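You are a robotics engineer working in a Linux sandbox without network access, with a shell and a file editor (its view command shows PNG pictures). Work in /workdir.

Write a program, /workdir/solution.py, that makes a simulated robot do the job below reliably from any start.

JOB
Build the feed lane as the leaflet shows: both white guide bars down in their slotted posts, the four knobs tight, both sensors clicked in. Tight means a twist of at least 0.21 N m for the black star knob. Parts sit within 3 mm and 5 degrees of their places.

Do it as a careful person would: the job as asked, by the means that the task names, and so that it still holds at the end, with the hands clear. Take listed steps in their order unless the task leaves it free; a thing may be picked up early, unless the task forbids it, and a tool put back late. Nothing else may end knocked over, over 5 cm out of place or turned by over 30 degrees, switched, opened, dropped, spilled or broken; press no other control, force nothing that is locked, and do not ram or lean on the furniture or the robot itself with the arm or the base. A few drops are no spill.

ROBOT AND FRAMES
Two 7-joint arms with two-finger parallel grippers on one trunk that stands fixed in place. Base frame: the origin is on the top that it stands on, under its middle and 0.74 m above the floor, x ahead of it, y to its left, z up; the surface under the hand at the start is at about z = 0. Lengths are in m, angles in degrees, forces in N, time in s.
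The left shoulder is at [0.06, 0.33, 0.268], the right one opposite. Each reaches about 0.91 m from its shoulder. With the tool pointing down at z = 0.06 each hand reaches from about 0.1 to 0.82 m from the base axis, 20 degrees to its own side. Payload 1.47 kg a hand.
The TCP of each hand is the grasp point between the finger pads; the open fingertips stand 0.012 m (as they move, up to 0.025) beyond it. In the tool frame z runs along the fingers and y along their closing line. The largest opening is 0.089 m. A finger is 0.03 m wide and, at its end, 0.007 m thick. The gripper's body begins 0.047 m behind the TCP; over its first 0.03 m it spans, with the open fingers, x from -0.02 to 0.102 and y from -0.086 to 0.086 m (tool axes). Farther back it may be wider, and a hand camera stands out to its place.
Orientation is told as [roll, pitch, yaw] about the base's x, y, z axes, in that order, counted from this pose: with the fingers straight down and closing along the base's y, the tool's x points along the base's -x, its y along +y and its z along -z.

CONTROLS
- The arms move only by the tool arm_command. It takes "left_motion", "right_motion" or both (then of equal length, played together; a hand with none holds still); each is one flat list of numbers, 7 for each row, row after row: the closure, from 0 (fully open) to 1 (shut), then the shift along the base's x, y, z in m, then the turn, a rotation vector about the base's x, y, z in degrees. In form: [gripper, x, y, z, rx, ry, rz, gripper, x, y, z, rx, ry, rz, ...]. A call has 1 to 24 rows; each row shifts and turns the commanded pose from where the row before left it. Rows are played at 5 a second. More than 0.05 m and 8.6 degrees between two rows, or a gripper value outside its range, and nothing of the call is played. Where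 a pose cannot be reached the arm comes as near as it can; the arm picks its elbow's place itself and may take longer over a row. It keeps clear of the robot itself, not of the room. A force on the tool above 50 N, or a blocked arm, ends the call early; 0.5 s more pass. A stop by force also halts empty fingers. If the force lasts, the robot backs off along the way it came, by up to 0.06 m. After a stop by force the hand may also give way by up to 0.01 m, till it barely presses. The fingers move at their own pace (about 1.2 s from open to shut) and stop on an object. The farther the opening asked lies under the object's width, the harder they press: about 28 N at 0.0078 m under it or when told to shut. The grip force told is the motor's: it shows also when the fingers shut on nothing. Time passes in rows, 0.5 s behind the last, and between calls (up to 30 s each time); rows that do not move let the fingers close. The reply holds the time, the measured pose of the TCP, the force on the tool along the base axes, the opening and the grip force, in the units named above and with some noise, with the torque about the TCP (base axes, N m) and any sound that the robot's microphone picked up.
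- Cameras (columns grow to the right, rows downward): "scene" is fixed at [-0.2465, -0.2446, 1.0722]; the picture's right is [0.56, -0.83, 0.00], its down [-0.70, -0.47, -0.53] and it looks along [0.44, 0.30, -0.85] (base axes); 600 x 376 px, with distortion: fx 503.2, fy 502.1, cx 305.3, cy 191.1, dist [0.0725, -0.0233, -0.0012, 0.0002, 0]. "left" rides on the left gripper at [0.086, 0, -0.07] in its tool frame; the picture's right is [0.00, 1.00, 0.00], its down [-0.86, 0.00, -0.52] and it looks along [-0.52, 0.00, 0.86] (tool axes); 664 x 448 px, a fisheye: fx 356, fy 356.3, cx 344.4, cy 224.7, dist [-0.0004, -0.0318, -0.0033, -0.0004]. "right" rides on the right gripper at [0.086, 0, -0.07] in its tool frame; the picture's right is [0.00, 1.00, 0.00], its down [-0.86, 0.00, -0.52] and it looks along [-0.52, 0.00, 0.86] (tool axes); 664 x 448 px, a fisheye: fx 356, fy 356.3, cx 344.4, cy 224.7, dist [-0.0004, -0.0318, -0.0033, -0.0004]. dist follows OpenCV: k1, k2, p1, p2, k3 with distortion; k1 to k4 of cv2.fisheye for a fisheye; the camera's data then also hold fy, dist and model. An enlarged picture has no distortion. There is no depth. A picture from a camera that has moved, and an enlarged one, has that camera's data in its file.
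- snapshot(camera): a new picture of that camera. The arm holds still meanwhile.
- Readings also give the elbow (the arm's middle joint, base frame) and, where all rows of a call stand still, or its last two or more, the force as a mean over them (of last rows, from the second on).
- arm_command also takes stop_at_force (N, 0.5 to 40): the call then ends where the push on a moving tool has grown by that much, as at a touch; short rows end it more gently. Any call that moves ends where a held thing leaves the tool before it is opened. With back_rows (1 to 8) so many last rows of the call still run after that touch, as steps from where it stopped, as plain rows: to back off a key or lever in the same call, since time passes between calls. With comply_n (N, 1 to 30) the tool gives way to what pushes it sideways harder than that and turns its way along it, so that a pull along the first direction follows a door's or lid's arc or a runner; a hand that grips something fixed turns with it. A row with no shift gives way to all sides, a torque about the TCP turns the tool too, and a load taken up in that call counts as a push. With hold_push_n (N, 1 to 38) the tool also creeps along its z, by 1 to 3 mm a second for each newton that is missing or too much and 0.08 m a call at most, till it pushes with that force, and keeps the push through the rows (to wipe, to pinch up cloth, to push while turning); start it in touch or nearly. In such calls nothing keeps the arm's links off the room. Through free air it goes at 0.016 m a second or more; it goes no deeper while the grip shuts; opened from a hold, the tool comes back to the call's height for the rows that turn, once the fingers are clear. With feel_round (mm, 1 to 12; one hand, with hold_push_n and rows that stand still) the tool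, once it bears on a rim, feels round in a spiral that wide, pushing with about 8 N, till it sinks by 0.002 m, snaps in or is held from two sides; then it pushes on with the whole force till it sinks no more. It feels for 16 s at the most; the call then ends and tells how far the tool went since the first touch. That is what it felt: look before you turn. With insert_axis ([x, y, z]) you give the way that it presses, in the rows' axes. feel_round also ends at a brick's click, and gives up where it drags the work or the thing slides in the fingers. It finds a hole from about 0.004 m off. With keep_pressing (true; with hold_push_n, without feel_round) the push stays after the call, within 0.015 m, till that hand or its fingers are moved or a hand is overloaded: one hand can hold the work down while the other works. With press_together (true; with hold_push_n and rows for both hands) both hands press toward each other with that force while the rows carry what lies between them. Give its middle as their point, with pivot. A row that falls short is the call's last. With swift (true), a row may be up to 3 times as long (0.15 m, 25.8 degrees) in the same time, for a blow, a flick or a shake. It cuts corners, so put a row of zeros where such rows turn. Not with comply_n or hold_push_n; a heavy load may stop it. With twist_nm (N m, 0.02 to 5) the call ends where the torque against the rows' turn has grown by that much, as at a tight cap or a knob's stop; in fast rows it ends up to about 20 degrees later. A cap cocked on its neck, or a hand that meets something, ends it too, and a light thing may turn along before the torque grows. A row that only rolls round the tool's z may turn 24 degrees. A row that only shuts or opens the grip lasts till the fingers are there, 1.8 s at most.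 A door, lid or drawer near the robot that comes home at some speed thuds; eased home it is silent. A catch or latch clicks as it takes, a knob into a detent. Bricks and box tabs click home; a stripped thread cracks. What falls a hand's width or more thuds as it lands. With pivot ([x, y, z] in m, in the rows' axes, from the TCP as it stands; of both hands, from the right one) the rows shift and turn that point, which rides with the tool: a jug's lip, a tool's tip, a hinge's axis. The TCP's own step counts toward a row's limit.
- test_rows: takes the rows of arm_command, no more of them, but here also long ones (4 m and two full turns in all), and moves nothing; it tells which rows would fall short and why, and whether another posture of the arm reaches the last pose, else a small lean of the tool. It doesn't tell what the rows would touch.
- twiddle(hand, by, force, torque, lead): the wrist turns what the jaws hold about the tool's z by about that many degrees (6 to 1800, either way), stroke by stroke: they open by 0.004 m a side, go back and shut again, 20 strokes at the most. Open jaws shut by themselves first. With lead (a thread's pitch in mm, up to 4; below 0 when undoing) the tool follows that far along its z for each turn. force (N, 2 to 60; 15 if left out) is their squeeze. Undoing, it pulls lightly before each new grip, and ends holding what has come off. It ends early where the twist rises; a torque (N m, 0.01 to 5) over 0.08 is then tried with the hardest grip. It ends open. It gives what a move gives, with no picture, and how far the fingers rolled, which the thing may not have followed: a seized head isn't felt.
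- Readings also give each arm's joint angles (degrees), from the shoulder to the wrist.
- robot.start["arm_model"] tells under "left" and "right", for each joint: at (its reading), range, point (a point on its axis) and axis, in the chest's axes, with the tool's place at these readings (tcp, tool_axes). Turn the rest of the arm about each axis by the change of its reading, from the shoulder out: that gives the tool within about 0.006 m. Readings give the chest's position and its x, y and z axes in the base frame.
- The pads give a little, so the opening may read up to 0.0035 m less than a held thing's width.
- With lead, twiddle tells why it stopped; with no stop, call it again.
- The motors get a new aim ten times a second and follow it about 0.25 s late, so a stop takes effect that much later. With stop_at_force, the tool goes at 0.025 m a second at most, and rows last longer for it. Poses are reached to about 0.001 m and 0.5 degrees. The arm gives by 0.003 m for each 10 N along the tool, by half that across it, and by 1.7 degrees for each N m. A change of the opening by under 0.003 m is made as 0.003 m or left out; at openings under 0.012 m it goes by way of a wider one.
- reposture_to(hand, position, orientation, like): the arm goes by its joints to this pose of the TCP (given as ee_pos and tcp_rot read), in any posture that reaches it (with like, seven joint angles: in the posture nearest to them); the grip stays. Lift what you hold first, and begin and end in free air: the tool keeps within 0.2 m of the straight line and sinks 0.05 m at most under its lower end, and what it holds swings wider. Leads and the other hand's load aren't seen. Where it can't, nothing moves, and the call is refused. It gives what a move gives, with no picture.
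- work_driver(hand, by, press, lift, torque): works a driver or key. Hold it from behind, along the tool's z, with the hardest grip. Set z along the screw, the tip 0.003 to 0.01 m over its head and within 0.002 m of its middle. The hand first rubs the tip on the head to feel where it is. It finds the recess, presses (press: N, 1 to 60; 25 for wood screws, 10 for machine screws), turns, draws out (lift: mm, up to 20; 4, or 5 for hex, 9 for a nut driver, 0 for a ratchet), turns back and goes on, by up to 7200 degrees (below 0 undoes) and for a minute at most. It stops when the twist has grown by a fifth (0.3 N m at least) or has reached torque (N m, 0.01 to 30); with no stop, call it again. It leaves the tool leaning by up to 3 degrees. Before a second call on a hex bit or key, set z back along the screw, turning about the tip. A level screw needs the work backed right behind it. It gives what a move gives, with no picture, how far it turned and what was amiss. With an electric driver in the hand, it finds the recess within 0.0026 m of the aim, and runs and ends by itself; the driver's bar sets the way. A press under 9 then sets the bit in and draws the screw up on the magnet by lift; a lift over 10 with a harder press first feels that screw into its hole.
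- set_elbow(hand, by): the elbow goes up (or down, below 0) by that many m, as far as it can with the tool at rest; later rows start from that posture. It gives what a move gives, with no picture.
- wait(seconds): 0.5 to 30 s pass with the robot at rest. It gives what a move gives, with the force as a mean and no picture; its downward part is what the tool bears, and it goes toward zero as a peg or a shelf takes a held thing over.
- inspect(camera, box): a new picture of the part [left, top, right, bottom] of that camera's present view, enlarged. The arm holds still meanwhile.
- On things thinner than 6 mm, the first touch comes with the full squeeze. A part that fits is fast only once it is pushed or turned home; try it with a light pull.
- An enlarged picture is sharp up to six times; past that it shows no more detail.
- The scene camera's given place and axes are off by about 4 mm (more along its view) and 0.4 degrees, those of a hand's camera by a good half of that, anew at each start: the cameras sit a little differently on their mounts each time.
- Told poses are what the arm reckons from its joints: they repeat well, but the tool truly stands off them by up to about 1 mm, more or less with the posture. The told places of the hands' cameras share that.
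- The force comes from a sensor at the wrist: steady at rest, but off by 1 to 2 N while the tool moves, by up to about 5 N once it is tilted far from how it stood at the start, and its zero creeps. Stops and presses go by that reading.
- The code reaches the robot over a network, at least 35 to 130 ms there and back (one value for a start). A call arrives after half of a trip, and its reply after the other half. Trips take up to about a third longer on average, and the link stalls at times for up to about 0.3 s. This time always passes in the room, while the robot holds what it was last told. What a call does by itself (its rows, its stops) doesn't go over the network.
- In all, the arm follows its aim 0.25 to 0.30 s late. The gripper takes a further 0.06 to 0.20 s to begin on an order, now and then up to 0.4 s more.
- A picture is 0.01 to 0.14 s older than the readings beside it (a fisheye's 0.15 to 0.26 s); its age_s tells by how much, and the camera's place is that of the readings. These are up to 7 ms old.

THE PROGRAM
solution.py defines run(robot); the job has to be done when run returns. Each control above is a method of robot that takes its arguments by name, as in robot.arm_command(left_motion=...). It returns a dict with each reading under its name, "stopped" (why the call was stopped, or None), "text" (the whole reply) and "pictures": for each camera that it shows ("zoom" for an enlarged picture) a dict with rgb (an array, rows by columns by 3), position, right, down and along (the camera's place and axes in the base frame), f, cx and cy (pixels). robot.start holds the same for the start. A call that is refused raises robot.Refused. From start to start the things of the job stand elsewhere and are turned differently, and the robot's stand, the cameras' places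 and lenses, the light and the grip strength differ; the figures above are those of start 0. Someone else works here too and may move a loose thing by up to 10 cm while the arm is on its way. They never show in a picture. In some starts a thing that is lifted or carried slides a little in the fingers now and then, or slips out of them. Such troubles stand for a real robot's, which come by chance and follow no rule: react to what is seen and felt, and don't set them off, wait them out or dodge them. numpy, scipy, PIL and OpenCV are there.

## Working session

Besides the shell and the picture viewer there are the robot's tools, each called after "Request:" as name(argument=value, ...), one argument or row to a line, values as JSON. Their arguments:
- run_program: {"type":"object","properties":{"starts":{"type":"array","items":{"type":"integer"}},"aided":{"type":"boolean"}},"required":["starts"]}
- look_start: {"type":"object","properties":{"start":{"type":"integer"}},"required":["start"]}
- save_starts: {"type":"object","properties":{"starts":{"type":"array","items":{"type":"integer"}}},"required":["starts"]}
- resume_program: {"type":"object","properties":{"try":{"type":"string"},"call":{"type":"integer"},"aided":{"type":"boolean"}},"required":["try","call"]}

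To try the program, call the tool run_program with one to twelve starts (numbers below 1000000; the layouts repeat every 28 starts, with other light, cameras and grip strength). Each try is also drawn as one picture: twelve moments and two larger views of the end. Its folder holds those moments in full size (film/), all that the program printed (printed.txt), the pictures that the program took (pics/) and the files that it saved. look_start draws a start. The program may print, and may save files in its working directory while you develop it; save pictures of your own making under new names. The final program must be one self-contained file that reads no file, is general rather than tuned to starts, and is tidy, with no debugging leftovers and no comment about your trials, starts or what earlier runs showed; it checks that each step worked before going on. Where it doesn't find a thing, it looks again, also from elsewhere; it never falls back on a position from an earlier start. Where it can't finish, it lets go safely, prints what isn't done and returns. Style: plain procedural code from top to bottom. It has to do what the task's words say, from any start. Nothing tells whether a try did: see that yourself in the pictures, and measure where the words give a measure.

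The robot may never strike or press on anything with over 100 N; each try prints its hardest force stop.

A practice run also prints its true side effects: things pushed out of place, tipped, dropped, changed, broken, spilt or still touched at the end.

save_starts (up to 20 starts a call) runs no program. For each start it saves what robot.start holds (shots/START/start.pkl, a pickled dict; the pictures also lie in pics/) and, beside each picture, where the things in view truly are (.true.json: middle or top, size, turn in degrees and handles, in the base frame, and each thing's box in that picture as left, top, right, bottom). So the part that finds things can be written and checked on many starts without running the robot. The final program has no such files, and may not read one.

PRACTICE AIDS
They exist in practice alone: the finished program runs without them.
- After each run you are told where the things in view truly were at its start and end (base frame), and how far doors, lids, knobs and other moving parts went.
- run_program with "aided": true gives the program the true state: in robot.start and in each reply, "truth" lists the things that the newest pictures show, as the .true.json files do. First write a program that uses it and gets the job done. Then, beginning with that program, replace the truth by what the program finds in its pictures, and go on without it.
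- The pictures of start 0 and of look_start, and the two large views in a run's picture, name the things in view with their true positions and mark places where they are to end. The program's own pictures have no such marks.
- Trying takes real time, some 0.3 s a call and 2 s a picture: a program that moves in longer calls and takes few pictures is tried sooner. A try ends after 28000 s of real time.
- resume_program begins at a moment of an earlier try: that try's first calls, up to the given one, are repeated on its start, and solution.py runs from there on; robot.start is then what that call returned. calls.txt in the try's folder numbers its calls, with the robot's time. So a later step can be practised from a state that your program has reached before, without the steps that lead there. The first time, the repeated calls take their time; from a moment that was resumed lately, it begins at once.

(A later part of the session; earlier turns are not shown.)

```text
437 s: The post is on its seat.
437 s: The right hand takes the post at [ 0.11  -0.49   0.052].
486 s: The post is on its seat.
486 s: The left hand takes the post at [ 0.148 -0.192  0.053].
554 s: The post is on its seat.
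554 s: The left hand takes the post at [ 0.073 -0.176  0.052].
617 s: The post is on its seat.
617 s: The right hand takes the bar at [ 0.339 -0.51   0.049].
670 s: The bar is on its seat.
670 s: The right hand takes the bar at [0.291 0.008 0.049].
706 s: The bar is on its seat.
706 s: The right hand takes the bridge at [ 0.18  -0.726  0.006].
726 s: Trouble: stopped in row 4 (right hand): the held thing left the tool; the commanded pose is now the measured one.
746 s: The right hand takes the bridge at [ 0.181 -0.726  0.006].
786 s: The bridge is on its seat.
786 s: The left hand takes the bridge at [0.47  0.144 0.006].
820 s: The bridge is on its seat.
820 s: The right hand takes the knob at [ 0.409 -0.773  0.012].
861 s: The knob is on its seat.
1137 s: The right hand takes the knob at [ 0.434 -0.679  0.012].
1177 s: The knob is on its seat.
1349 s: The right hand takes the knob at [ 0.404 -0.061  0.012].
1385 s: The knob is on its seat.
1546 s: The left hand takes the knob at [0.101 0.009 0.012].
1590 s: The right hand takes the knob at [0.295 0.035 0.012].
1628 s: The knob is on its seat.
1787 s: The right hand takes the sensor at [ 0.546 -0.535  0.013].
1828 s: The right hand takes the sensor at [ 0.445 -0.145  0.013].
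1835 s: Trouble: there is no room round the sensor.
1843 s: The right hand takes the sensor at [ 0.349 -0.467  0.014].
1888 s: The left hand takes the sensor at [0.295 0.035 0.013].
1928 s: The sensor is on its seat.
1942 s: The right hand takes the sensor at [ 0.445 -0.142  0.014].
1982 s: The right hand takes the sensor at [ 0.445 -0.145  0.013].
2002 s: Trouble: stopped in row 7 (right hand): the held thing left the tool; the commanded pose is now the measured one.
2013 s: The right hand takes the sensor at [ 0.419 -0.118  0.013].
2053 s: The right hand takes the sensor at [ 0.445 -0.145  0.013].
2090 s: The sensor is on its seat.
The feed lane is built.

start 155: the program ran to its end; ended at 1930 s after 883 calls; force stops 0; side effects: none; picture: runs/035_start155/film.png
truly, at the start (base frame, m): green slide strip middle [0.401, -0.224, 0.008], turned -95.0 degrees; white guide bar middle [0.416, 0.033, 0.05], turned -5.0 degrees; blue bridge middle [0.629, 0.151, 0.006], turned -56.0 degrees; green slide strip middle [0.45, -0.271, 0.008], turned 88.0 degrees; white guide bar middle [0.389, -0.494, 0.05], turned -2.0 degrees; blue bridge middle [0.475, -0.624, 0.006], turned 170.0 degrees; slotted post middle [0.4, 0.163, 0.052], turned 179.0 degrees; slotted post middle [0.093, 0.152, 0.052], turned -81.0 degrees; slotted post middle [0.153, -0.628, 0.052], turned -133.0 degrees; slotted post middle [0.255, -0.568, 0.052], turned -35.0 degrees; red stop block middle [0.254, 0.1, 0.028], turned -99.0 degrees; orange sensor middle [0.279, -0.684, 0.013], turned 46.0 degrees; orange sensor middle [0.381, -0.434, 0.013], turned 3.0 degrees; black star knob middle [0.186, -0.056, 0.012], turned 53.0 degrees; black star knob middle [0.2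, 0.174, 0.012], turned -113.0 degrees; black star knob middle [0.349, -0.724, 0.012], turned -49.0 degrees
truly, at the end (base frame, m): green slide strip middle [0.265, -0.249, 0.019], turned -90.0 degrees; white guide bar middle [0.338, -0.25, 0.066], turned -90.0 degrees; blue bridge middle [0.285, -0.084, 0.122], turned -90.0 degrees; green slide strip middle [0.306, -0.25, 0.019], turned 90.0 degrees; white guide bar middle [0.234, -0.251, 0.066], turned 90.0 degrees; blue bridge middle [0.285, -0.417, 0.122], turned 90.0 degrees; slotted post middle [0.337, -0.091, 0.063], turned 92.0 degrees; slotted post middle [0.233, -0.091, 0.063], turned 90.0 degrees; slotted post middle [0.233, -0.409, 0.063], turned -91.0 degrees; slotted post middle [0.337, -0.409, 0.063], turned -91.0 degrees; red stop block middle [0.286, -0.415, 0.039], turned -90.0 degrees; orange sensor middle [0.285, -0.417, 0.131], turned -77.0 degrees; orange sensor middle [0.285, -0.084, 0.131], turned 11.0 degrees; black star knob middle [0.233, -0.084, 0.14], turned -145.0 degrees; black star knob middle [0.337, -0.084, 0.14], turned -155.0 degrees; black star knob middle [0.233, -0.416, 0.14], turned -81.0 degrees
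174 s: The right hand takes the strip at [ 0.448 -0.271  0.008].
191 s: Trouble: the fingers met something on the way to the strip.
208 s: The right hand takes the strip at [ 0.401 -0.224  0.008].
248 s: The strip is on its seat.
248 s: The right hand takes the strip at [ 0.475 -0.185  0.008].
284 s: The strip is on its seat.
284 s: The right hand takes the block at [0.254 0.102 0.027].
324 s: The block is on its seat.
324 s: The right hand takes the post at [ 0.152 -0.628  0.052].
404 s: The post is on its seat.
404 s: The right hand takes the post at [ 0.255 -0.568  0.052].
460 s: The post is on its seat.
460 s: The right hand takes the post at [0.093 0.152 0.052].
514 s: The post is on its seat.
514 s: The left hand takes the post at [0.4   0.162 0.052].
597 s: The post is on its seat.
597 s: The right hand takes the bar at [ 0.388 -0.493  0.049].
644 s: The bar is on its seat.
644 s: The right hand takes the bar at [0.413 0.033 0.049].
682 s: The bar is on its seat.
682 s: The right hand takes the bridge at [ 0.474 -0.624  0.006].
722 s: The bridge is on its seat.
722 s: The left hand takes the bridge at [0.627 0.15  0.006].
762 s: The bridge is on its seat.
762 s: The right hand takes the knob at [ 0.348 -0.724  0.012].
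801 s: The knob is on its seat.
1081 s: The right hand takes the knob at [ 0.371 -0.593  0.012].
1118 s: The knob is on its seat.
1291 s: The right hand takes the knob at [0.199 0.174 0.012].
1331 s: The knob is on its seat.
1492 s: The left hand takes the knob at [ 0.186 -0.056  0.012].
1550 s: The right hand takes the knob at [0.295 0.035 0.012].
1584 s: The knob is on its seat.
1744 s: The right hand takes the sensor at [ 0.28  -0.684  0.013].
1827 s: The sensor is on its seat.
1837 s: The right hand takes the sensor at [ 0.381 -0.434  0.013].
1877 s: The right hand takes the sensor at [0.295 0.035 0.013].
1916 s: The sensor is on its seat.
The feed lane is built.

start 156: the program ran to its end; ended at 2065 s after 974 calls; force stops 0; side effects: none; picture: runs/035_start156/film.png
truly, at the start (base frame, m): green slide strip middle [0.383, 0.146, 0.008], turned -87.0 degrees; white guide bar middle [0.316, 0.426, 0.05], turned 7.0 degrees; blue bridge middle [0.574, 0.472, 0.006], turned 147.0 degrees; green slide strip middle [0.45, 0.226, 0.008], turned -91.0 degrees; white guide bar middle [0.35, -0.105, 0.05], turned 0.0 degrees; blue bridge middle [0.309, -0.219, 0.006], turned -143.0 degrees; slotted post middle [0.152, 0.577, 0.052], turned -23.0 degrees; slotted post middle [0.171, 0.255, 0.052], turned -130.0 degrees; slotted post middle [0.132, 0.11, 0.052], turned 74.0 degrees; slotted post middle [0.113, 0.02, 0.052], turned 139.0 degrees; red stop block middle [0.267, 0.54, 0.028], turned 148.0 degrees; orange sensor middle [0.163, -0.043, 0.013], turned 17.0 degrees; orange sensor middle [0.556, -0.162, 0.013], turned 159.0 degrees; black star knob middle [0.046, 0.422, 0.012], turned 155.0 degrees; black star knob middle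 [0.263, 0.605, 0.012], turned -137.0 degrees; black star knob middle [0.507, -0.246, 0.012], turned -53.0 degrees
truly, at the end (base frame, m): green slide strip middle [0.305, 0.149, 0.019], turned -90.0 degrees; white guide bar middle [0.232, 0.148, 0.066], turned -90.0 degrees; blue bridge middle [0.285, 0.316, 0.122], turned 90.0 degrees; green slide strip middle [0.265, 0.15, 0.019], turned -90.0 degrees; white guide bar middle [0.338, 0.151, 0.066], turned 90.0 degrees; blue bridge middle [0.285, -0.015, 0.122], turned -90.0 degrees; slotted post middle [0.233, 0.309, 0.063], turned 89.0 degrees; slotted post middle [0.338, 0.309, 0.063], turned 90.0 degrees; slotted post middle [0.233, -0.009, 0.063], turned -90.0 degrees; slotted post middle [0.337, -0.008, 0.063], turned -90.0 degrees; red stop block middle [0.285, -0.015, 0.039], turned 90.0 degrees; orange sensor middle [0.285, 0.316, 0.131], turned -103.0 degrees; orange sensor middle [0.285, -0.015, 0.131], turned 98.0 degrees; black star knob middle [0.337, 0.316, 0.14], turned 117.0 degrees; black star knob middle [0.233, 0.316, 0.14], turned -158.0 degrees; black star knob middle [0.337, -0.016, 0.14], turned -87.0 degrees
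155 s: The left hand takes the strip at [0.451 0.228 0.008].
194 s: The strip is on its seat.
194 s: The left hand takes the strip at [0.385 0.147 0.008].
206 s: Trouble: there is no room round the strip.
209 s: The left hand pushes the strip at [0.382 0.149 0.008].
261 s: The right hand takes the strip at [0.383 0.051 0.008].
279 s: Trouble: there is no room round the strip.
283 s: The right hand takes the bar at [ 0.351 -0.104  0.049].
325 s: The right hand takes the strip at [0.381 0.049 0.008].
360 s: The left hand takes the strip at [0.445 0.15  0.008].
397 s: The strip is on its seat.
397 s: The left hand takes the block at [0.266 0.541 0.027].
436 s: The block is on its seat.
436 s: The right hand takes the post at [0.115 0.021 0.052].
463 s: Trouble: there is no room round the post.
466 s: The left hand takes the post at [0.113 0.02  0.052].
523 s: The post is on its seat.
523 s: The right hand takes the post at [0.133 0.11  0.052].
573 s: The post is on its seat.
573 s: The right hand takes the post at [0.172 0.257 0.052].
678 s: The post is on its seat.
678 s: The left hand takes the post at [0.151 0.578 0.053].
732 s: The post is on its seat.
732 s: The right hand takes the bar at [ 0.43  -0.315  0.049].
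776 s: The bar is on its seat.
776 s: The left hand takes the bar at [0.317 0.428 0.049].
820 s: The bar is on its seat.
820 s: The right hand takes the bridge at [ 0.312 -0.218  0.006].
857 s: The bridge is on its seat.
857 s: The left hand takes the bridge at [0.573 0.474 0.006].
896 s: The bridge is on its seat.
896 s: The right hand takes the knob at [ 0.507 -0.246  0.012].
929 s: The knob is on its seat.
1099 s: The left hand takes the knob at [ 0.188 -0.194  0.012].
1142 s: The knob is on its seat.
1317 s: The left hand takes the knob at [0.26  0.606 0.012].
1357 s: The knob is on its seat.
1633 s: The left hand takes the knob at [0.044 0.423 0.012].
1677 s: The left hand takes the knob at [0.445 0.105 0.012].
1707 s: The knob is on its seat.
1884 s: The left hand takes the sensor at [ 0.555 -0.161  0.013].
1938 s: The sensor is on its seat.
1948 s: The left hand takes the sensor at [ 0.162 -0.042  0.013].
1992 s: The left hand takes the sensor at [0.445 0.105 0.013].
2038 s: The sensor is on its seat.
The feed lane is built.

start 157: the program ran to its end; ended at 1877 s after 805 calls; force stops 0; side effects: none; picture: runs/035_start157/film.png
truly, at the start (base frame, m): green slide strip middle [0.4, 0.055, 0.008], turned -89.0 degrees; white guide bar middle [0.349, 0.312, 0.05], turned 3.0 degrees; blue bridge middle [0.504, 0.483, 0.006], turned 163.0 degrees; green slide strip middle [0.47, 0.091, 0.008], turned -84.0 degrees; white guide bar middle [0.351, -0.211, 0.05], turned -1.0 degrees; blue bridge middle [0.588, -0.26, 0.006], turned -87.0 degrees; slotted post middle [0.23, 0.376, 0.052], turned 163.0 degrees; slotted post middle [0.3, 0.445, 0.052], turned 110.0 degrees; slotted post middle [0.336, -0.498, 0.052], turned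 -56.0 degrees; slotted post middle [0.05, -0.185, 0.052], turned 45.0 degrees; red stop block middle [0.396, 0.242, 0.028], turned 120.0 degrees; orange sensor middle [0.388, -0.099, 0.013], turned -100.0 degrees; orange sensor middle [0.398, -0.166, 0.013], turned 14.0 degrees; black star knob middle [0.156, 0.179, 0.012], turned 77.0 degrees; black star knob middle [0.358, 0.418, 0.012], turned -118.0 degrees; black star knob middle [0.271, -0.276, 0.012], turned 80.0 degrees
truly, at the end (base frame, m): green slide strip middle [0.266, 0.05, 0.019], turned -90.0 degrees; white guide bar middle [0.337, 0.05, 0.066], turned 90.0 degrees; blue bridge middle [0.285, 0.216, 0.122], turned 90.0 degrees; green slide strip middle [0.305, 0.05, 0.019], turned -90.0 degrees; white guide bar middle [0.234, 0.05, 0.066], turned -90.0 degrees; blue bridge middle [0.285, -0.115, 0.122], turned -90.0 degrees; slotted post middle [0.233, 0.209, 0.063], turned 89.0 degrees; slotted post middle [0.336, 0.209, 0.063], turned 90.0 degrees; slotted post middle [0.233, -0.109, 0.063], turned -91.0 degrees; slotted post middle [0.337, -0.109, 0.063], turned -90.0 degrees; red stop block middle [0.285, -0.115, 0.039], turned 90.0 degrees; orange sensor middle [0.285, 0.216, 0.131], turned 81.0 degrees; orange sensor middle [0.285, -0.115, 0.131], turned 104.0 degrees; black star knob middle [0.233, 0.216, 0.14], turned 52.0 degrees; black star knob middle [0.337, 0.216, 0.14], turned -152.0 degrees; black star knob middle [0.233, -0.116, 0.14], turned 53.0 degrees
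119 s: The left hand takes the strip at [0.399 0.055 0.008].
160 s: The strip is on its seat.
160 s: The left hand takes the strip at [0.468 0.09  0.008].
175 s: Trouble: the strip is not where it was seen.
194 s: The left hand takes the strip at [0.462 0.172 0.007].
239 s: The strip is on its seat.
239 s: The left hand takes the block at [0.397 0.241 0.027].
277 s: The block is on its seat.
277 s: The left hand pushes the sensor at [ 0.387 -0.099  0.013].
337 s: The right hand takes the post at [ 0.334 -0.498  0.052].
409 s: The post is on its seat.
409 s: The left hand takes the post at [ 0.048 -0.185  0.052].
486 s: The post is on its seat.
486 s: The left hand takes the post at [0.23  0.376 0.052].
542 s: The post is on its seat.
542 s: The left hand takes the post at [0.301 0.443 0.052].
610 s: The post is on its seat.
610 s: The right hand takes the bar at [ 0.349 -0.212  0.049].
666 s: The bar is on its seat.
666 s: The left hand takes the bar at [0.35  0.312 0.049].
708 s: The bar is on its seat.
708 s: The right hand takes the bridge at [ 0.585 -0.26   0.006].
747 s: The bridge is on its seat.
747 s: The left hand takes the bridge at [0.504 0.481 0.006].
785 s: The bridge is on its seat.
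785 s: The left hand takes the knob at [ 0.268 -0.277  0.012].
828 s: The knob is on its seat.
1002 s: The left hand takes the knob at [ 0.081 -0.116  0.012].
1040 s: The knob is on its seat.
1216 s: The right hand takes the knob at [0.155 0.178 0.012].
1254 s: The knob is on its seat.
1419 s: The left hand takes the knob at [0.359 0.417 0.012].
1466 s: The knob is on its seat.
1639 s: The right hand takes the sensor at [ 0.398 -0.166  0.013].
1651 s: Trouble: there is no room round the sensor.
1654 s: The right hand takes the sensor at [ 0.397 -0.166  0.013].
1690 s: The right hand takes the sensor at [ 0.385 -0.235  0.013].
1748 s: The sensor is on its seat.
1758 s: The left hand takes the sensor at [ 0.409 -0.018  0.013].
1804 s: The left hand takes the sensor at [0.445 0.065 0.013].
1861 s: The sensor is on its seat.
The feed lane is built.

start 158: the program ran to its end; ended at 1956 s after 859 calls; force stops 0; side effects: none; picture: runs/035_start158/film.png
truly, at the start (base frame, m): green slide strip middle [0.126, -0.146, 0.008], turned 114.0 degrees; white guide bar middle [0.355, -0.004, 0.05], turned 3.0 degrees; blue bridge middle [0.451, 0.067, 0.006], turned -95.0 degrees; green slide strip middle [0.418, -0.258, 0.008], turned -96.0 degrees; white guide bar middle [0.35, -0.505, 0.05], turned 0.0 degrees; blue bridge middle [0.634, -0.579, 0.006], turned 135.0 degrees; slotted post middle [0.419, 0.142, 0.052], turned 3.0 degrees; slotted post middle [0.214, 0.106, 0.052], turned -24.0 degrees; slotted post middle [0.251, -0.565, 0.052], turned 161.0 degrees; slotted post middle [0.068, -0.523, 0.052], turned -53.0 degrees; red stop block middle [0.414, -0.092, 0.028], turned 14.0 degrees; orange sensor middle [0.201, -0.635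, 0.013], turned -105.0 degrees; orange sensor middle [0.401, -0.559, 0.013], turned 35.0 degrees; black star knob middle [0.034, -0.089, 0.012], turned 7.0 degrees; black star knob middle [0.34, 0.095, 0.012], turned -153.0 degrees; black star knob middle [0.434, -0.691, 0.012], turned 36.0 degrees
truly, at the end (base frame, m): green slide strip middle [0.265, -0.25, 0.019], turned -90.0 degrees; white guide bar middle [0.232, -0.25, 0.066], turned 90.0 degrees; blue bridge middle [0.285, -0.084, 0.122], turned -90.0 degrees; green slide strip middle [0.305, -0.25, 0.019], turned -90.0 degrees; white guide bar middle [0.337, -0.249, 0.066], turned 90.0 degrees; blue bridge middle [0.286, -0.416, 0.122], turned 90.0 degrees; slotted post middle [0.233, -0.091, 0.063], turned 89.0 degrees; slotted post middle [0.337, -0.091, 0.063], turned 89.0 degrees; slotted post middle [0.337, -0.409, 0.063], turned -89.0 degrees; slotted post middle [0.233, -0.409, 0.063], turned -90.0 degrees; red stop block middle [0.286, -0.415, 0.039], turned 90.0 degrees; orange sensor middle [0.286, -0.416, 0.131], turned 102.0 degrees; orange sensor middle [0.285, -0.084, 0.131], turned 105.0 degrees; black star knob middle [0.337, -0.084, 0.14], turned 13.0 degrees; black star knob middle [0.233, -0.084, 0.14], turned -171.0 degrees; black star knob middle [0.337, -0.416, 0.14], turned 9.0 degrees
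120 s: The right hand takes the strip at [ 0.418 -0.26   0.008].
171 s: The strip is on its seat.
171 s: The left hand takes the strip at [ 0.125 -0.145  0.008].
222 s: The strip is on its seat.
222 s: The right hand takes the block at [ 0.413 -0.094  0.027].
281 s: The block is on its seat.
281 s: The right hand takes the post at [ 0.249 -0.565  0.052].
371 s: The post is on its seat.
371 s: The right hand takes the post at [ 0.066 -0.523  0.052].
430 s: The post is on its seat.
430 s: The right hand takes the post at [0.214 0.107 0.052].
481 s: The post is on its seat.
481 s: The left hand takes the post at [0.419 0.14  0.052].
508 s: Trouble: stopped (left hand): the held thing left the tool; the commanded pose is now the measured one.
530 s: The right hand takes the post at [ 0.235 -0.091  0.067].
588 s: The post is on its seat.
588 s: The right hand takes the bar at [ 0.347 -0.506  0.049].
637 s: The bar is on its seat.
637 s: The left hand takes the bar at [ 0.354 -0.003  0.049].
682 s: The bar is on its seat.
682 s: The right hand takes the bridge at [ 0.631 -0.58   0.006].
732 s: The bridge is on its seat.
732 s: The right hand takes the bridge at [0.451 0.066 0.006].
769 s: The bridge is on its seat.
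769 s: The right hand takes the knob at [ 0.431 -0.693  0.012].
806 s: The knob is on its seat.
981 s: The right hand takes the knob at [ 0.329 -0.602  0.012].
1023 s: The knob is on its seat.
1298 s: The left hand takes the knob at [0.34  0.094 0.012].
1350 s: The knob is on its seat.
1524 s: The left hand takes the knob at [ 0.033 -0.089  0.012].
1564 s: The right hand takes the knob at [0.295 0.034 0.012].
1586 s: Trouble: stopped in row 10 (right hand): the held thing left the tool; the commanded pose is now the measured one.
1599 s: The right hand takes the knob at [0.296 0.033 0.012].
1639 s: The knob is on its seat.
1812 s: The right hand takes the sensor at [ 0.2   -0.636  0.013].
1871 s: The sensor is on its seat.
1882 s: The right hand takes the sensor at [ 0.401 -0.56   0.013].
1940 s: The sensor is on its seat.
The feed lane is built.

start 160: the program ran to its end; ended at 1773 s after 766 calls; force stops 0; side effects: none; picture: runs/035_start160/film.png
truly, at the start (base frame, m): green slide strip middle [0.394, -0.022, 0.008], turned -88.0 degrees; white guide bar middle [0.394, 0.266, 0.05], turned 4.0 degrees; blue bridge middle [0.566, 0.391, 0.006], turned 100.0 degrees; green slide strip middle [0.462, 0.033, 0.008], turned -79.0 degrees; white guide bar middle [0.372, -0.243, 0.05], turned -1.0 degrees; blue bridge middle [0.44, -0.439, 0.006], turned -78.0 degrees; slotted post middle [0.439, 0.202, 0.052], turned -41.0 degrees; slotted post middle [0.331, 0.337, 0.052], turned -168.0 degrees; slotted post middle [0.417, -0.291, 0.052], turned 179.0 degrees; slotted post middle [0.176, -0.059, 0.052], turned -34.0 degrees; red stop block middle [0.177, 0.156, 0.028], turned -151.0 degrees; orange sensor middle [0.056,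 -0.121, 0.013], turned -83.0 degrees; orange sensor middle [0.146, -0.18, 0.013], turned -38.0 degrees; black star knob middle [0.288, 0.457, 0.012], turned 152.0 degrees; black star knob middle [0.2, 0.271, 0.012], turned 28.0 degrees; black star knob middle [0.295, -0.345, 0.012], turned -57.0 degrees
truly, at the end (base frame, m): green slide strip middle [0.265, 0.0, 0.019], turned -90.0 degrees; white guide bar middle [0.337, 0.0, 0.066], turned 90.0 degrees; blue bridge middle [0.286, 0.166, 0.122], turned 90.0 degrees; green slide strip middle [0.305, 0.0, 0.019], turned -90.0 degrees; white guide bar middle [0.234, 0.0, 0.066], turned -90.0 degrees; blue bridge middle [0.285, -0.166, 0.122], turned -90.0 degrees; slotted post middle [0.233, 0.159, 0.063], turned 90.0 degrees; slotted post middle [0.337, 0.159, 0.063], turned 89.0 degrees; slotted post middle [0.233, -0.159, 0.063], turned -91.0 degrees; slotted post middle [0.337, -0.159, 0.063], turned -91.0 degrees; red stop block middle [0.285, -0.164, 0.039], turned -90.0 degrees; orange sensor middle [0.285, -0.166, 0.131], turned 104.0 degrees; orange sensor middle [0.286, 0.166, 0.131], turned -167.0 degrees; black star knob middle [0.337, 0.166, 0.14], turned 123.0 degrees; black star knob middle [0.233, 0.166, 0.14], turned 10.0 degrees; black star knob middle [0.337, -0.166, 0.14], turned -88.0 degrees
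114 s: The right hand takes the strip at [ 0.393 -0.024  0.008].
160 s: The strip is on its seat.
160 s: The right hand takes the strip at [0.461 0.031 0.008].
198 s: The strip is on its seat.
198 s: The right hand takes the block at [0.176 0.155 0.027].
241 s: The block is on its seat.
241 s: The right hand takes the post at [ 0.415 -0.29   0.052].
295 s: The post is on its seat.
295 s: The right hand takes the post at [ 0.175 -0.059  0.052].
360 s: The post is on its seat.
360 s: The left hand takes the post at [0.439 0.2   0.053].
413 s: The post is on its seat.
413 s: The left hand takes the post at [0.33  0.335 0.052].
464 s: The post is on its seat.
464 s: The right hand takes the bar at [ 0.373 -0.243  0.049].
518 s: The bar is on its seat.
518 s: The left hand takes the bar at [0.394 0.265 0.049].
565 s: The bar is on its seat.
565 s: The right hand takes the bridge at [ 0.438 -0.439  0.006].
584 s: Trouble: the fingers did not close on the bridge as expected.
604 s: The right hand takes the bridge at [ 0.422 -0.536  0.006].
652 s: The bridge is on its seat.
652 s: The left hand takes the bridge at [0.566 0.388 0.006].
690 s: The bridge is on its seat.
690 s: The right hand takes the knob at [ 0.312 -0.451  0.012].
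730 s: The knob is on its seat.
898 s: The right hand takes the knob at [ 0.293 -0.344  0.012].
934 s: The knob is on its seat.
1104 s: The right hand takes the knob at [0.2   0.269 0.012].
1144 s: The knob is on its seat.
1321 s: The left hand takes the knob at [0.289 0.455 0.012].
1364 s: The knob is on its seat.
1536 s: The left hand takes the sensor at [ 0.147 -0.18   0.013].
1591 s: The right hand takes the sensor at [ 0.445 -0.06   0.013].
1646 s: The sensor is on its seat.
1657 s: The left hand takes the sensor at [ 0.056 -0.121  0.013].
1704 s: The right hand takes the sensor at [ 0.445 -0.06   0.013].
1759 s: The sensor is on its seat.
The feed lane is built.

start 161: the program ran to its end; ended at 1978 s after 809 calls; force stops 0; side effects: none; picture: runs/035_start161/film.png
truly, at the start (base frame, m): green slide strip middle [0.403, 0.223, 0.008], turned -89.0 degrees; white guide bar middle [0.321, 0.398, 0.05], turned 1.0 degrees; blue bridge middle [0.326, 0.593, 0.006], turned -120.0 degrees; green slide strip middle [0.471, 0.233, 0.008], turned -93.0 degrees; white guide bar middle [0.36, -0.096, 0.05], turned -2.0 degrees; blue bridge middle [0.473, -0.283, 0.006], turned -164.0 degrees; slotted post middle [0.074, 0.212, 0.052], turned 115.0 degrees; slotted post middle [0.374, 0.477, 0.052], turned -155.0 degrees; slotted post middle [0.051, -0.103, 0.052], turned 69.0 degrees; slotted post middle [0.241, -0.339, 0.052], turned -53.0 degrees; red stop block middle [0.535, 0.526, 0.028], turned -170.0 degrees; orange sensor middle [0.147, -0.157, 0.013], turned 165.0 degrees; orange sensor middle [0.323, -0.182, 0.013], turned 172.0 degrees; black star knob middle [0.535, 0.607, 0.012], turned 1.0 degrees; black star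 knob middle [0.497, 0.459, 0.012], turned -116.0 degrees; black star knob middle [0.145, 0.095, 0.012], turned 147.0 degrees
truly, at the end (base frame, m): green slide strip middle [0.305, 0.15, 0.019], turned -90.0 degrees; white guide bar middle [0.233, 0.15, 0.066], turned 90.0 degrees; blue bridge middle [0.286, 0.316, 0.122], turned -90.0 degrees; green slide strip middle [0.265, 0.15, 0.019], turned -90.0 degrees; white guide bar middle [0.337, 0.15, 0.066], turned -90.0 degrees; blue bridge middle [0.286, -0.015, 0.122], turned -90.0 degrees; slotted post middle [0.337, 0.309, 0.063], turned 89.0 degrees; slotted post middle [0.233, 0.309, 0.063], turned 91.0 degrees; slotted post middle [0.233, -0.009, 0.063], turned -90.0 degrees; slotted post middle [0.337, -0.009, 0.063], turned -90.0 degrees; red stop block middle [0.286, -0.015, 0.039], turned -90.0 degrees; orange sensor middle [0.286, 0.316, 0.131], turned -89.0 degrees; orange sensor middle [0.286, -0.015, 0.131], turned 104.0 degrees; black star knob middle [0.233, 0.316, 0.14], turned -19.0 degrees; black star knob middle [0.337, 0.316, 0.14], turned -147.0 degrees; black star knob middle [0.233, -0.016, 0.14], turned 129.0 degrees
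127 s: The left hand takes the strip at [0.404 0.222 0.008].
173 s: The strip is on its seat.
173 s: The left hand takes the strip at [0.472 0.232 0.008].
211 s: The strip is on its seat.
211 s: The left hand takes the block at [0.535 0.524 0.027].
253 s: The block is on its seat.
253 s: The right hand takes the post at [ 0.242 -0.339  0.052].
436 s: The post is on its seat.
436 s: The left hand takes the post at [ 0.051 -0.104  0.052].
500 s: The post is on its seat.
500 s: The right hand takes the post at [0.075 0.211 0.052].
590 s: The post is on its seat.
590 s: The left hand takes the post at [0.375 0.475 0.053].
590 s: Trouble: no clear way for the arm.
603 s: The left hand takes the post at [0.375 0.475 0.053].
682 s: The post is on its seat.
682 s: The left hand takes the bar at [ 0.361 -0.096  0.049].
740 s: The bar is on its seat.
740 s: The left hand takes the bar at [0.322 0.397 0.049].
782 s: The bar is on its seat.
782 s: The right hand takes the bridge at [ 0.474 -0.284  0.006].
823 s: The bridge is on its seat.
823 s: The left hand takes the bridge at [0.326 0.591 0.006].
859 s: The bridge is on its seat.
859 s: The left hand takes the knob at [ 0.257 -0.204  0.012].
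901 s: The knob is on its seat.
1085 s: The right hand takes the knob at [0.146 0.095 0.012].
1124 s: The knob is on its seat.
1288 s: The left hand takes the knob at [0.498 0.458 0.012].
1324 s: The knob is on its seat.
1505 s: The left hand takes the knob at [0.536 0.606 0.012].
1546 s: The knob is on its seat.
1831 s: The left hand takes the sensor at [ 0.323 -0.182  0.013].
1900 s: The sensor is on its seat.
1910 s: The left hand takes the sensor at [ 0.147 -0.157  0.013].
1950 s: The sensor is on its seat.
The feed lane is built.

start 162: the program ran to its end; ended at 1843 s after 872 calls; force stops 0; side effects: none; picture: runs/035_start162/film.png
truly, at the start (base frame, m): green slide strip middle [0.398, 0.195, 0.008], turned -82.0 degrees; white guide bar middle [0.381, 0.409, 0.05], turned 0.0 degrees; blue bridge middle [0.622, 0.472, 0.006], turned 126.0 degrees; green slide strip middle [0.47, 0.184, 0.008], turned 80.0 degrees; white guide bar middle [0.42, -0.107, 0.05], turned 2.0 degrees; blue bridge middle [0.138, -0.199, 0.006], turned 137.0 degrees; slotted post middle [0.299, 0.588, 0.052], turned -145.0 degrees; slotted post middle [0.093, 0.21, 0.052], turned -171.0 degrees; slotted post middle [0.378, -0.29, 0.052], turned 90.0 degrees; slotted post middle [0.072, -0.096, 0.052], turned 175.0 degrees; red stop block middle [0.461, 0.348, 0.028], turned -175.0 degrees; orange sensor middle [0.274, -0.249, 0.013], turned 162.0 degrees; orange sensor middle [0.575, -0.29, 0.013], turned 48.0 degrees; black star knob middle [0.173, 0.527, 0.012], turned 45.0 degrees; black star knob middle [0.406, 0.357, 0.012], turned -159.0 degrees; black star knob middle [0.426, 0.022, 0.012], turned 96.0 degrees
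truly, at the end (base frame, m): green slide strip middle [0.265, 0.15, 0.019], turned -90.0 degrees; white guide bar middle [0.233, 0.15, 0.066], turned 90.0 degrees; blue bridge middle [0.286, 0.316, 0.122], turned 90.0 degrees; green slide strip middle [0.305, 0.15, 0.019], turned 90.0 degrees; white guide bar middle [0.336, 0.15, 0.066], turned 90.0 degrees; blue bridge middle [0.285, -0.016, 0.122], turned 89.0 degrees; slotted post middle [0.233, 0.309, 0.063], turned 90.0 degrees; slotted post middle [0.337, 0.309, 0.063], turned 90.0 degrees; slotted post middle [0.337, -0.009, 0.063], turned -89.0 degrees; slotted post middle [0.233, -0.009, 0.063], turned -90.0 degrees; red stop block middle [0.285, -0.015, 0.039], turned -90.0 degrees; orange sensor middle [0.286, 0.316, 0.131], turned -88.0 degrees; orange sensor middle [0.285, -0.016, 0.131], turned -170.0 degrees; black star knob middle [0.233, 0.316, 0.14], turned 24.0 degrees; black star knob middle [0.337, 0.316, 0.14], turned 168.0 degrees; black star knob middle [0.233, -0.016, 0.14], turned 52.0 degrees
119 s: The left hand takes the strip at [0.47  0.183 0.008].
155 s: The strip is on its seat.
155 s: The left hand takes the strip at [0.398 0.193 0.008].
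169 s: Trouble: the fingers did not close on the strip as expected.
185 s: The left hand takes the strip at [0.463 0.152 0.008].
225 s: The strip is on its seat.
225 s: The left hand takes the block at [0.461 0.347 0.027].
265 s: The block is on its seat.
265 s: The right hand takes the post at [ 0.378 -0.29   0.052].
345 s: The post is on its seat.
345 s: The left hand takes the post at [ 0.072 -0.096  0.052].
403 s: The post is on its seat.
403 s: The right hand takes the post at [0.093 0.209 0.052].
458 s: The post is on its seat.
458 s: The left hand takes the post at [0.3   0.587 0.053].
520 s: The post is on its seat.
520 s: The right hand takes the bar at [ 0.423 -0.106  0.049].
571 s: The bar is on its seat.
571 s: The left hand takes the bar at [0.382 0.409 0.049].
615 s: The bar is on its seat.
615 s: The left hand takes the bridge at [ 0.137 -0.199  0.006].
665 s: The bridge is on its seat.
665 s: The left hand takes the bridge at [0.622 0.47  0.006].
706 s: The bridge is on its seat.
706 s: The left hand takes the knob at [0.426 0.021 0.012].
743 s: The knob is on its seat.
906 s: The left hand takes the knob at [0.406 0.355 0.012].
936 s: The knob is on its seat.
1102 s: The left hand takes the knob at [0.173 0.526 0.012].
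1140 s: The knob is on its seat.
1414 s: The left hand takes the knob at [ 0.201 -0.082  0.012].
1450 s: The right hand takes the knob at [ 0.295 -0.135  0.012].
1495 s: The knob is on its seat.
1670 s: The left hand takes the sensor at [ 0.274 -0.249  0.013].
1717 s: The sensor is on its seat.
1726 s: The right hand takes the sensor at [ 0.574 -0.289  0.013].
1783 s: The right hand takes the sensor at [ 0.295 -0.135  0.013].
1820 s: The sensor is on its seat.
The feed lane is built.

start 163: the program ran to its end; ended at 1855 s after 849 calls; force stops 0; side effects: pressed on wallx- with the arm or base; picture: runs/035_start163/film.png
truly, at the start (base frame, m): green slide strip middle [0.379, 0.176, 0.008], turned -91.0 degrees; white guide bar middle [0.315, 0.414, 0.05], turned -1.0 degrees; blue bridge middle [0.42, 0.506, 0.006], turned -69.0 degrees; green slide strip middle [0.443, 0.148, 0.008], turned -80.0 degrees; white guide bar middle [0.328, -0.101, 0.05], turned 0.0 degrees; blue bridge middle [0.608, -0.225, 0.006], turned -8.0 degrees; slotted post middle [0.172, 0.484, 0.052], turned -3.0 degrees; slotted post middle [0.303, 0.564, 0.052], turned 52.0 degrees; slotted post middle [0.11, 0.132, 0.052], turned -6.0 degrees; slotted post middle [0.394, -0.214, 0.052], turned -94.0 degrees; red stop block middle [0.432, 0.332, 0.028], turned 139.0 degrees; orange sensor middle [0.105, -0.189, 0.013], turned 72.0 degrees; orange sensor middle [0.476, -0.184, 0.013], turned -7.0 degrees; black star knob middle [0.085, 0.19, 0.012], turned 109.0 degrees; black star knob middle [0.413, 0.66, 0.012], turned 16.0 degrees; black star knob middle [0.485, -0.328, 0.012], turned -44.0 degrees
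truly, at the end (base frame, m): green slide strip middle [0.305, 0.15, 0.019], turned -90.0 degrees; white guide bar middle [0.337, 0.149, 0.066], turned -90.0 degrees; blue bridge middle [0.285, 0.316, 0.122], turned -89.0 degrees; green slide strip middle [0.265, 0.15, 0.019], turned -90.0 degrees; white guide bar middle [0.233, 0.152, 0.066], turned 90.0 degrees; blue bridge middle [0.286, -0.015, 0.122], turned -90.0 degrees; slotted post middle [0.233, 0.309, 0.063], turned 90.0 degrees; slotted post middle [0.337, 0.309, 0.063], turned 89.0 degrees; slotted post middle [0.337, -0.01, 0.063], turned -90.0 degrees; slotted post middle [0.233, -0.009, 0.063], turned -90.0 degrees; red stop block middle [0.285, -0.015, 0.039], turned 90.0 degrees; orange sensor middle [0.286, -0.015, 0.131], turned 0.0 degrees; orange sensor middle [0.285, 0.316, 0.131], turned -80.0 degrees; black star knob middle [0.233, 0.316, 0.14], turned 80.0 degrees; black star knob middle [0.337, 0.316, 0.14], turned -10.0 degrees; black star knob middle [0.233, -0.016, 0.14], turned -72.0 degrees
123 s: The left hand takes the strip at [0.442 0.148 0.008].
164 s: The strip is on its seat.
164 s: The left hand pushes the strip at [0.379 0.175 0.008].
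209 s: The left hand takes the strip at [0.38  0.251 0.008].
247 s: The left hand takes the strip at [0.445 0.15  0.008].
279 s: The strip is on its seat.
279 s: The left hand takes the block at [0.431 0.332 0.027].
314 s: The block is on its seat.
314 s: The right hand takes the post at [ 0.394 -0.215  0.052].
364 s: The post is on its seat.
364 s: The right hand takes the post at [0.11  0.131 0.053].
407 s: The post is on its seat.
407 s: The left hand takes the post at [0.171 0.484 0.052].
481 s: The post is on its seat.
481 s: The left hand takes the post at [0.302 0.563 0.052].
545 s: The post is on its seat.
545 s: The right hand takes the bar at [ 0.323 -0.101  0.049].
601 s: The bar is on its seat.
601 s: The left hand takes the bar at [0.314 0.414 0.049].
644 s: The bar is on its seat.
644 s: The right hand takes the bridge at [ 0.607 -0.225  0.006].
684 s: The bridge is on its seat.
684 s: The left hand takes the bridge at [0.419 0.505 0.006].
737 s: The bridge is on its seat.
737 s: The right hand takes the knob at [ 0.484 -0.328  0.012].
770 s: The knob is on its seat.
942 s: The left hand takes the knob at [ 0.216 -0.189  0.012].
986 s: The knob is on its seat.
1168 s: The right hand takes the knob at [0.085 0.191 0.012].
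1182 s: Trouble: stopped (right hand): the arm was blocked (upper arm on something outside); the commanded pose is now the measured one.
1187 s: The right hand takes the knob at [0.085 0.191 0.012].
1222 s: The knob is on its seat.
1517 s: The left hand takes the knob at [0.412 0.659 0.012].
1550 s: The knob is on its seat.
1726 s: The right hand takes the sensor at [ 0.104 -0.189  0.013].
1768 s: The sensor is on its seat.
1778 s: The right hand takes the sensor at [ 0.476 -0.184  0.013].
1836 s: The sensor is on its seat.
The feed lane is built.

start 164: the program ran to its end; ended at 1660 s after 732 calls; force stops 0; side effects: none; picture: runs/035_start164/film.png
truly, at the start (base frame, m): green slide strip middle [0.389, -0.056, 0.008], turned -84.0 degrees; white guide bar middle [0.274, 0.213, 0.05], turned -6.0 degrees; blue bridge middle [0.496, 0.308, 0.006], turned 100.0 degrees; green slide strip middle [0.469, -0.059, 0.008], turned -93.0 degrees; white guide bar middle [0.377, -0.315, 0.05], turned 0.0 degrees; blue bridge middle [0.315, -0.395, 0.006], turned -103.0 degrees; slotted post middle [0.118, 0.118, 0.052], turned 18.0 degrees; slotted post middle [0.275, 0.353, 0.052], turned 112.0 degrees; slotted post middle [0.065, -0.155, 0.052], turned 75.0 degrees; slotted post middle [0.177, -0.175, 0.052], turned -159.0 degrees; red stop block middle [0.41, 0.153, 0.028], turned -87.0 degrees; orange sensor middle [0.267, -0.56, 0.013], turned 34.0 degrees; orange sensor middle [0.378, -0.236, 0.027], turned -28.0 degrees; black star knob middle [0.429, 0.414, 0.012], turned -101.0 degrees; black star knob middle [0.357, 0.36, 0.012], turned -63.0 degrees; black star knob middle [0.169, -0.476, 0.012], turned -97.0 degrees
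truly, at the end (base frame, m): green slide strip middle [0.265, -0.051, 0.019], turned -90.0 degrees; white guide bar middle [0.233, -0.052, 0.066], turned -90.0 degrees; blue bridge middle [0.286, 0.116, 0.122], turned 90.0 degrees; green slide strip middle [0.305, -0.051, 0.019], turned -90.0 degrees; white guide bar middle [0.337, -0.049, 0.066], turned 90.0 degrees; blue bridge middle [0.286, -0.215, 0.122], turned -90.0 degrees; slotted post middle [0.337, 0.109, 0.063], turned 90.0 degrees; slotted post middle [0.233, 0.109, 0.063], turned 89.0 degrees; slotted post middle [0.233, -0.21, 0.063], turned -90.0 degrees; slotted post middle [0.337, -0.209, 0.063], turned -90.0 degrees; red stop block middle [0.285, -0.215, 0.039], turned 90.0 degrees; orange sensor middle [0.286, -0.215, 0.131], turned 91.0 degrees; orange sensor middle [0.286, 0.116, 0.131], turned -34.0 degrees; black star knob middle [0.233, 0.116, 0.14], turned -133.0 degrees; black star knob middle [0.337, 0.116, 0.14], turned -86.0 degrees; black star knob middle [0.233, -0.216, 0.14], turned -118.0 degrees
102 s: The right hand takes the strip at [ 0.469 -0.059  0.008].
148 s: The strip is on its seat.
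148 s: The right hand takes the strip at [ 0.389 -0.056  0.008].
182 s: The strip is on its seat.
182 s: The right hand takes the block at [0.41  0.153 0.027].
227 s: The block is on its seat.
227 s: The left hand takes the post at [ 0.175 -0.175  0.052].
285 s: The post is on its seat.
285 s: The left hand takes the post at [ 0.064 -0.155  0.052].
336 s: The post is on its seat.
336 s: The right hand takes the post at [0.117 0.118 0.052].
386 s: The post is on its seat.
386 s: The left hand takes the post at [0.274 0.353 0.052].
435 s: The post is on its seat.
435 s: The right hand takes the bar at [ 0.375 -0.316  0.049].
482 s: The bar is on its seat.
482 s: The left hand takes the bar at [0.274 0.213 0.049].
527 s: The bar is on its seat.
527 s: The right hand takes the bridge at [ 0.312 -0.395  0.006].
564 s: The bridge is on its seat.
564 s: The left hand takes the bridge at [0.496 0.307 0.006].
601 s: The bridge is on its seat.
601 s: The right hand takes the knob at [ 0.166 -0.475  0.012].
645 s: The right hand takes the knob at [ 0.445 -0.065  0.012].
684 s: The knob is on its seat.
860 s: The left hand takes the knob at [0.357 0.36  0.012].
897 s: The knob is on its seat.
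1070 s: The left hand takes the knob at [0.428 0.414 0.012].
1100 s: The knob is on its seat.
1273 s: The right hand takes the knob at [ 0.157 -0.388  0.012].
1320 s: The right hand takes the knob at [ 0.445 -0.065  0.012].
1350 s: The knob is on its seat.
1526 s: The right hand takes the sensor at [ 0.266 -0.56   0.013].
1571 s: The sensor is on its seat.
1580 s: The right hand takes the sensor at [ 0.378 -0.236  0.027].
1637 s: The sensor is on its seat.
The feed lane is built.
```

```bash
cd /workdir; grep -n "wall" src/*.py | cut -c1-190; awk '$2>1160 && $2<1225' runs/035_start163/calls.txt | cut -c1-200; grep -l "upper arm\|blocked" runs/*/printed.txt runs/*/log.txt 2>/dev/null | head -20
```

```text
src/b_arm.py:182:    """Distance to the walls, the bench top and the boxes."""
src/b_arm.py:183:    return np.minimum.reduce([cell.wall_x - points[..., 0], points[..., 1] - cell.wall_y, points[..., 2],
src/d_models.py:83:    walls = [rectangle((back - 0.02) / 2, 0, (back + 0.02) / 2, 0.017)]
src/d_models.py:84:    walls += [rectangle(0, s * (0.017 + side) / 2, 0.02, (0.017 - side) / 2) for s in (-1, 1)]
src/d_models.py:86:                 [prism(o, -0.0525, 0.0525) for o in walls],
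src/f_find.py:210:    """Finds the base plate, and from it the bench, the walls and the leaflet's stand."""
src/f_find.py:225:    cell.wall_x, cell.wall_y = x + 0.445, y - 0.695
src/h_plan.py:248:    xs, ys = np.arange(0.13, cell.wall_x - 0.14, 0.015), cell.plate[1, 3] + np.arange(-0.54, 0.55, 0.015)
src/i_work.py:536:    # Until the plate is found, the leaflet and the walls are taken to be as near as they can be.
src/i_work.py:539:    cell.wall_x, cell.wall_y = 0.66, min(-0.48, (present_spheres("right")[0] @ (0, 1, 0, -1)).min() - 0.02)
588 1164.7 s twiddle
589 1165.6 s arm_command
590 1167.6 s arm_command
591 1167.7 s snapshot
592 1167.7 s inspect
593 1173.0 s reposture_to
594 1175.4 s reposture_to
595 1179.4 s reposture_to
596 1182.4 s reposture_to
597 1184.5 s arm_command
598 1186.6 s arm_command
599 1191.1 s reposture_to
600 1192.6 s reposture_to
601 1195.0 s reposture_to
602 1195.1 s test_rows
603 1196.3 s arm_command
604 1196.3 s snapshot
605 1198.3 s arm_command
606 1198.3 s inspect
607 1200.2 s arm_command
608 1202.6 s arm_command
609 1203.9 s arm_command
610 1204.9 s arm_command
611 1206.2 s arm_command
612 1208.8 s arm_command
613 1209.8 s reposture_to
614 1210.8 s reposture_to
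615 1212.3 s reposture_to
616 1212.4 s test_rows
617 1213.3 s arm_command
618 1213.4 s snapshot
619 1213.5 s inspect
620 1215.0 s arm_command
621 1217.7 s arm_command
622 1218.7 s arm_command
623 1219.7 s arm_command
624 1221.4 s arm_command
625 1221.5 s test_rows
626 1222.5 s arm_command
627 1222.5 s snapshot
628 1222.5 s inspect
runs/005_start0/printed.txt
runs/023_start19/printed.txt
runs/035_start163/printed.txt
runs/017_start0/log.txt
runs/018_start2/log.txt
runs/022_start0/log.txt
runs/023_start19/log.txt
runs/032_start100/log.txt
```

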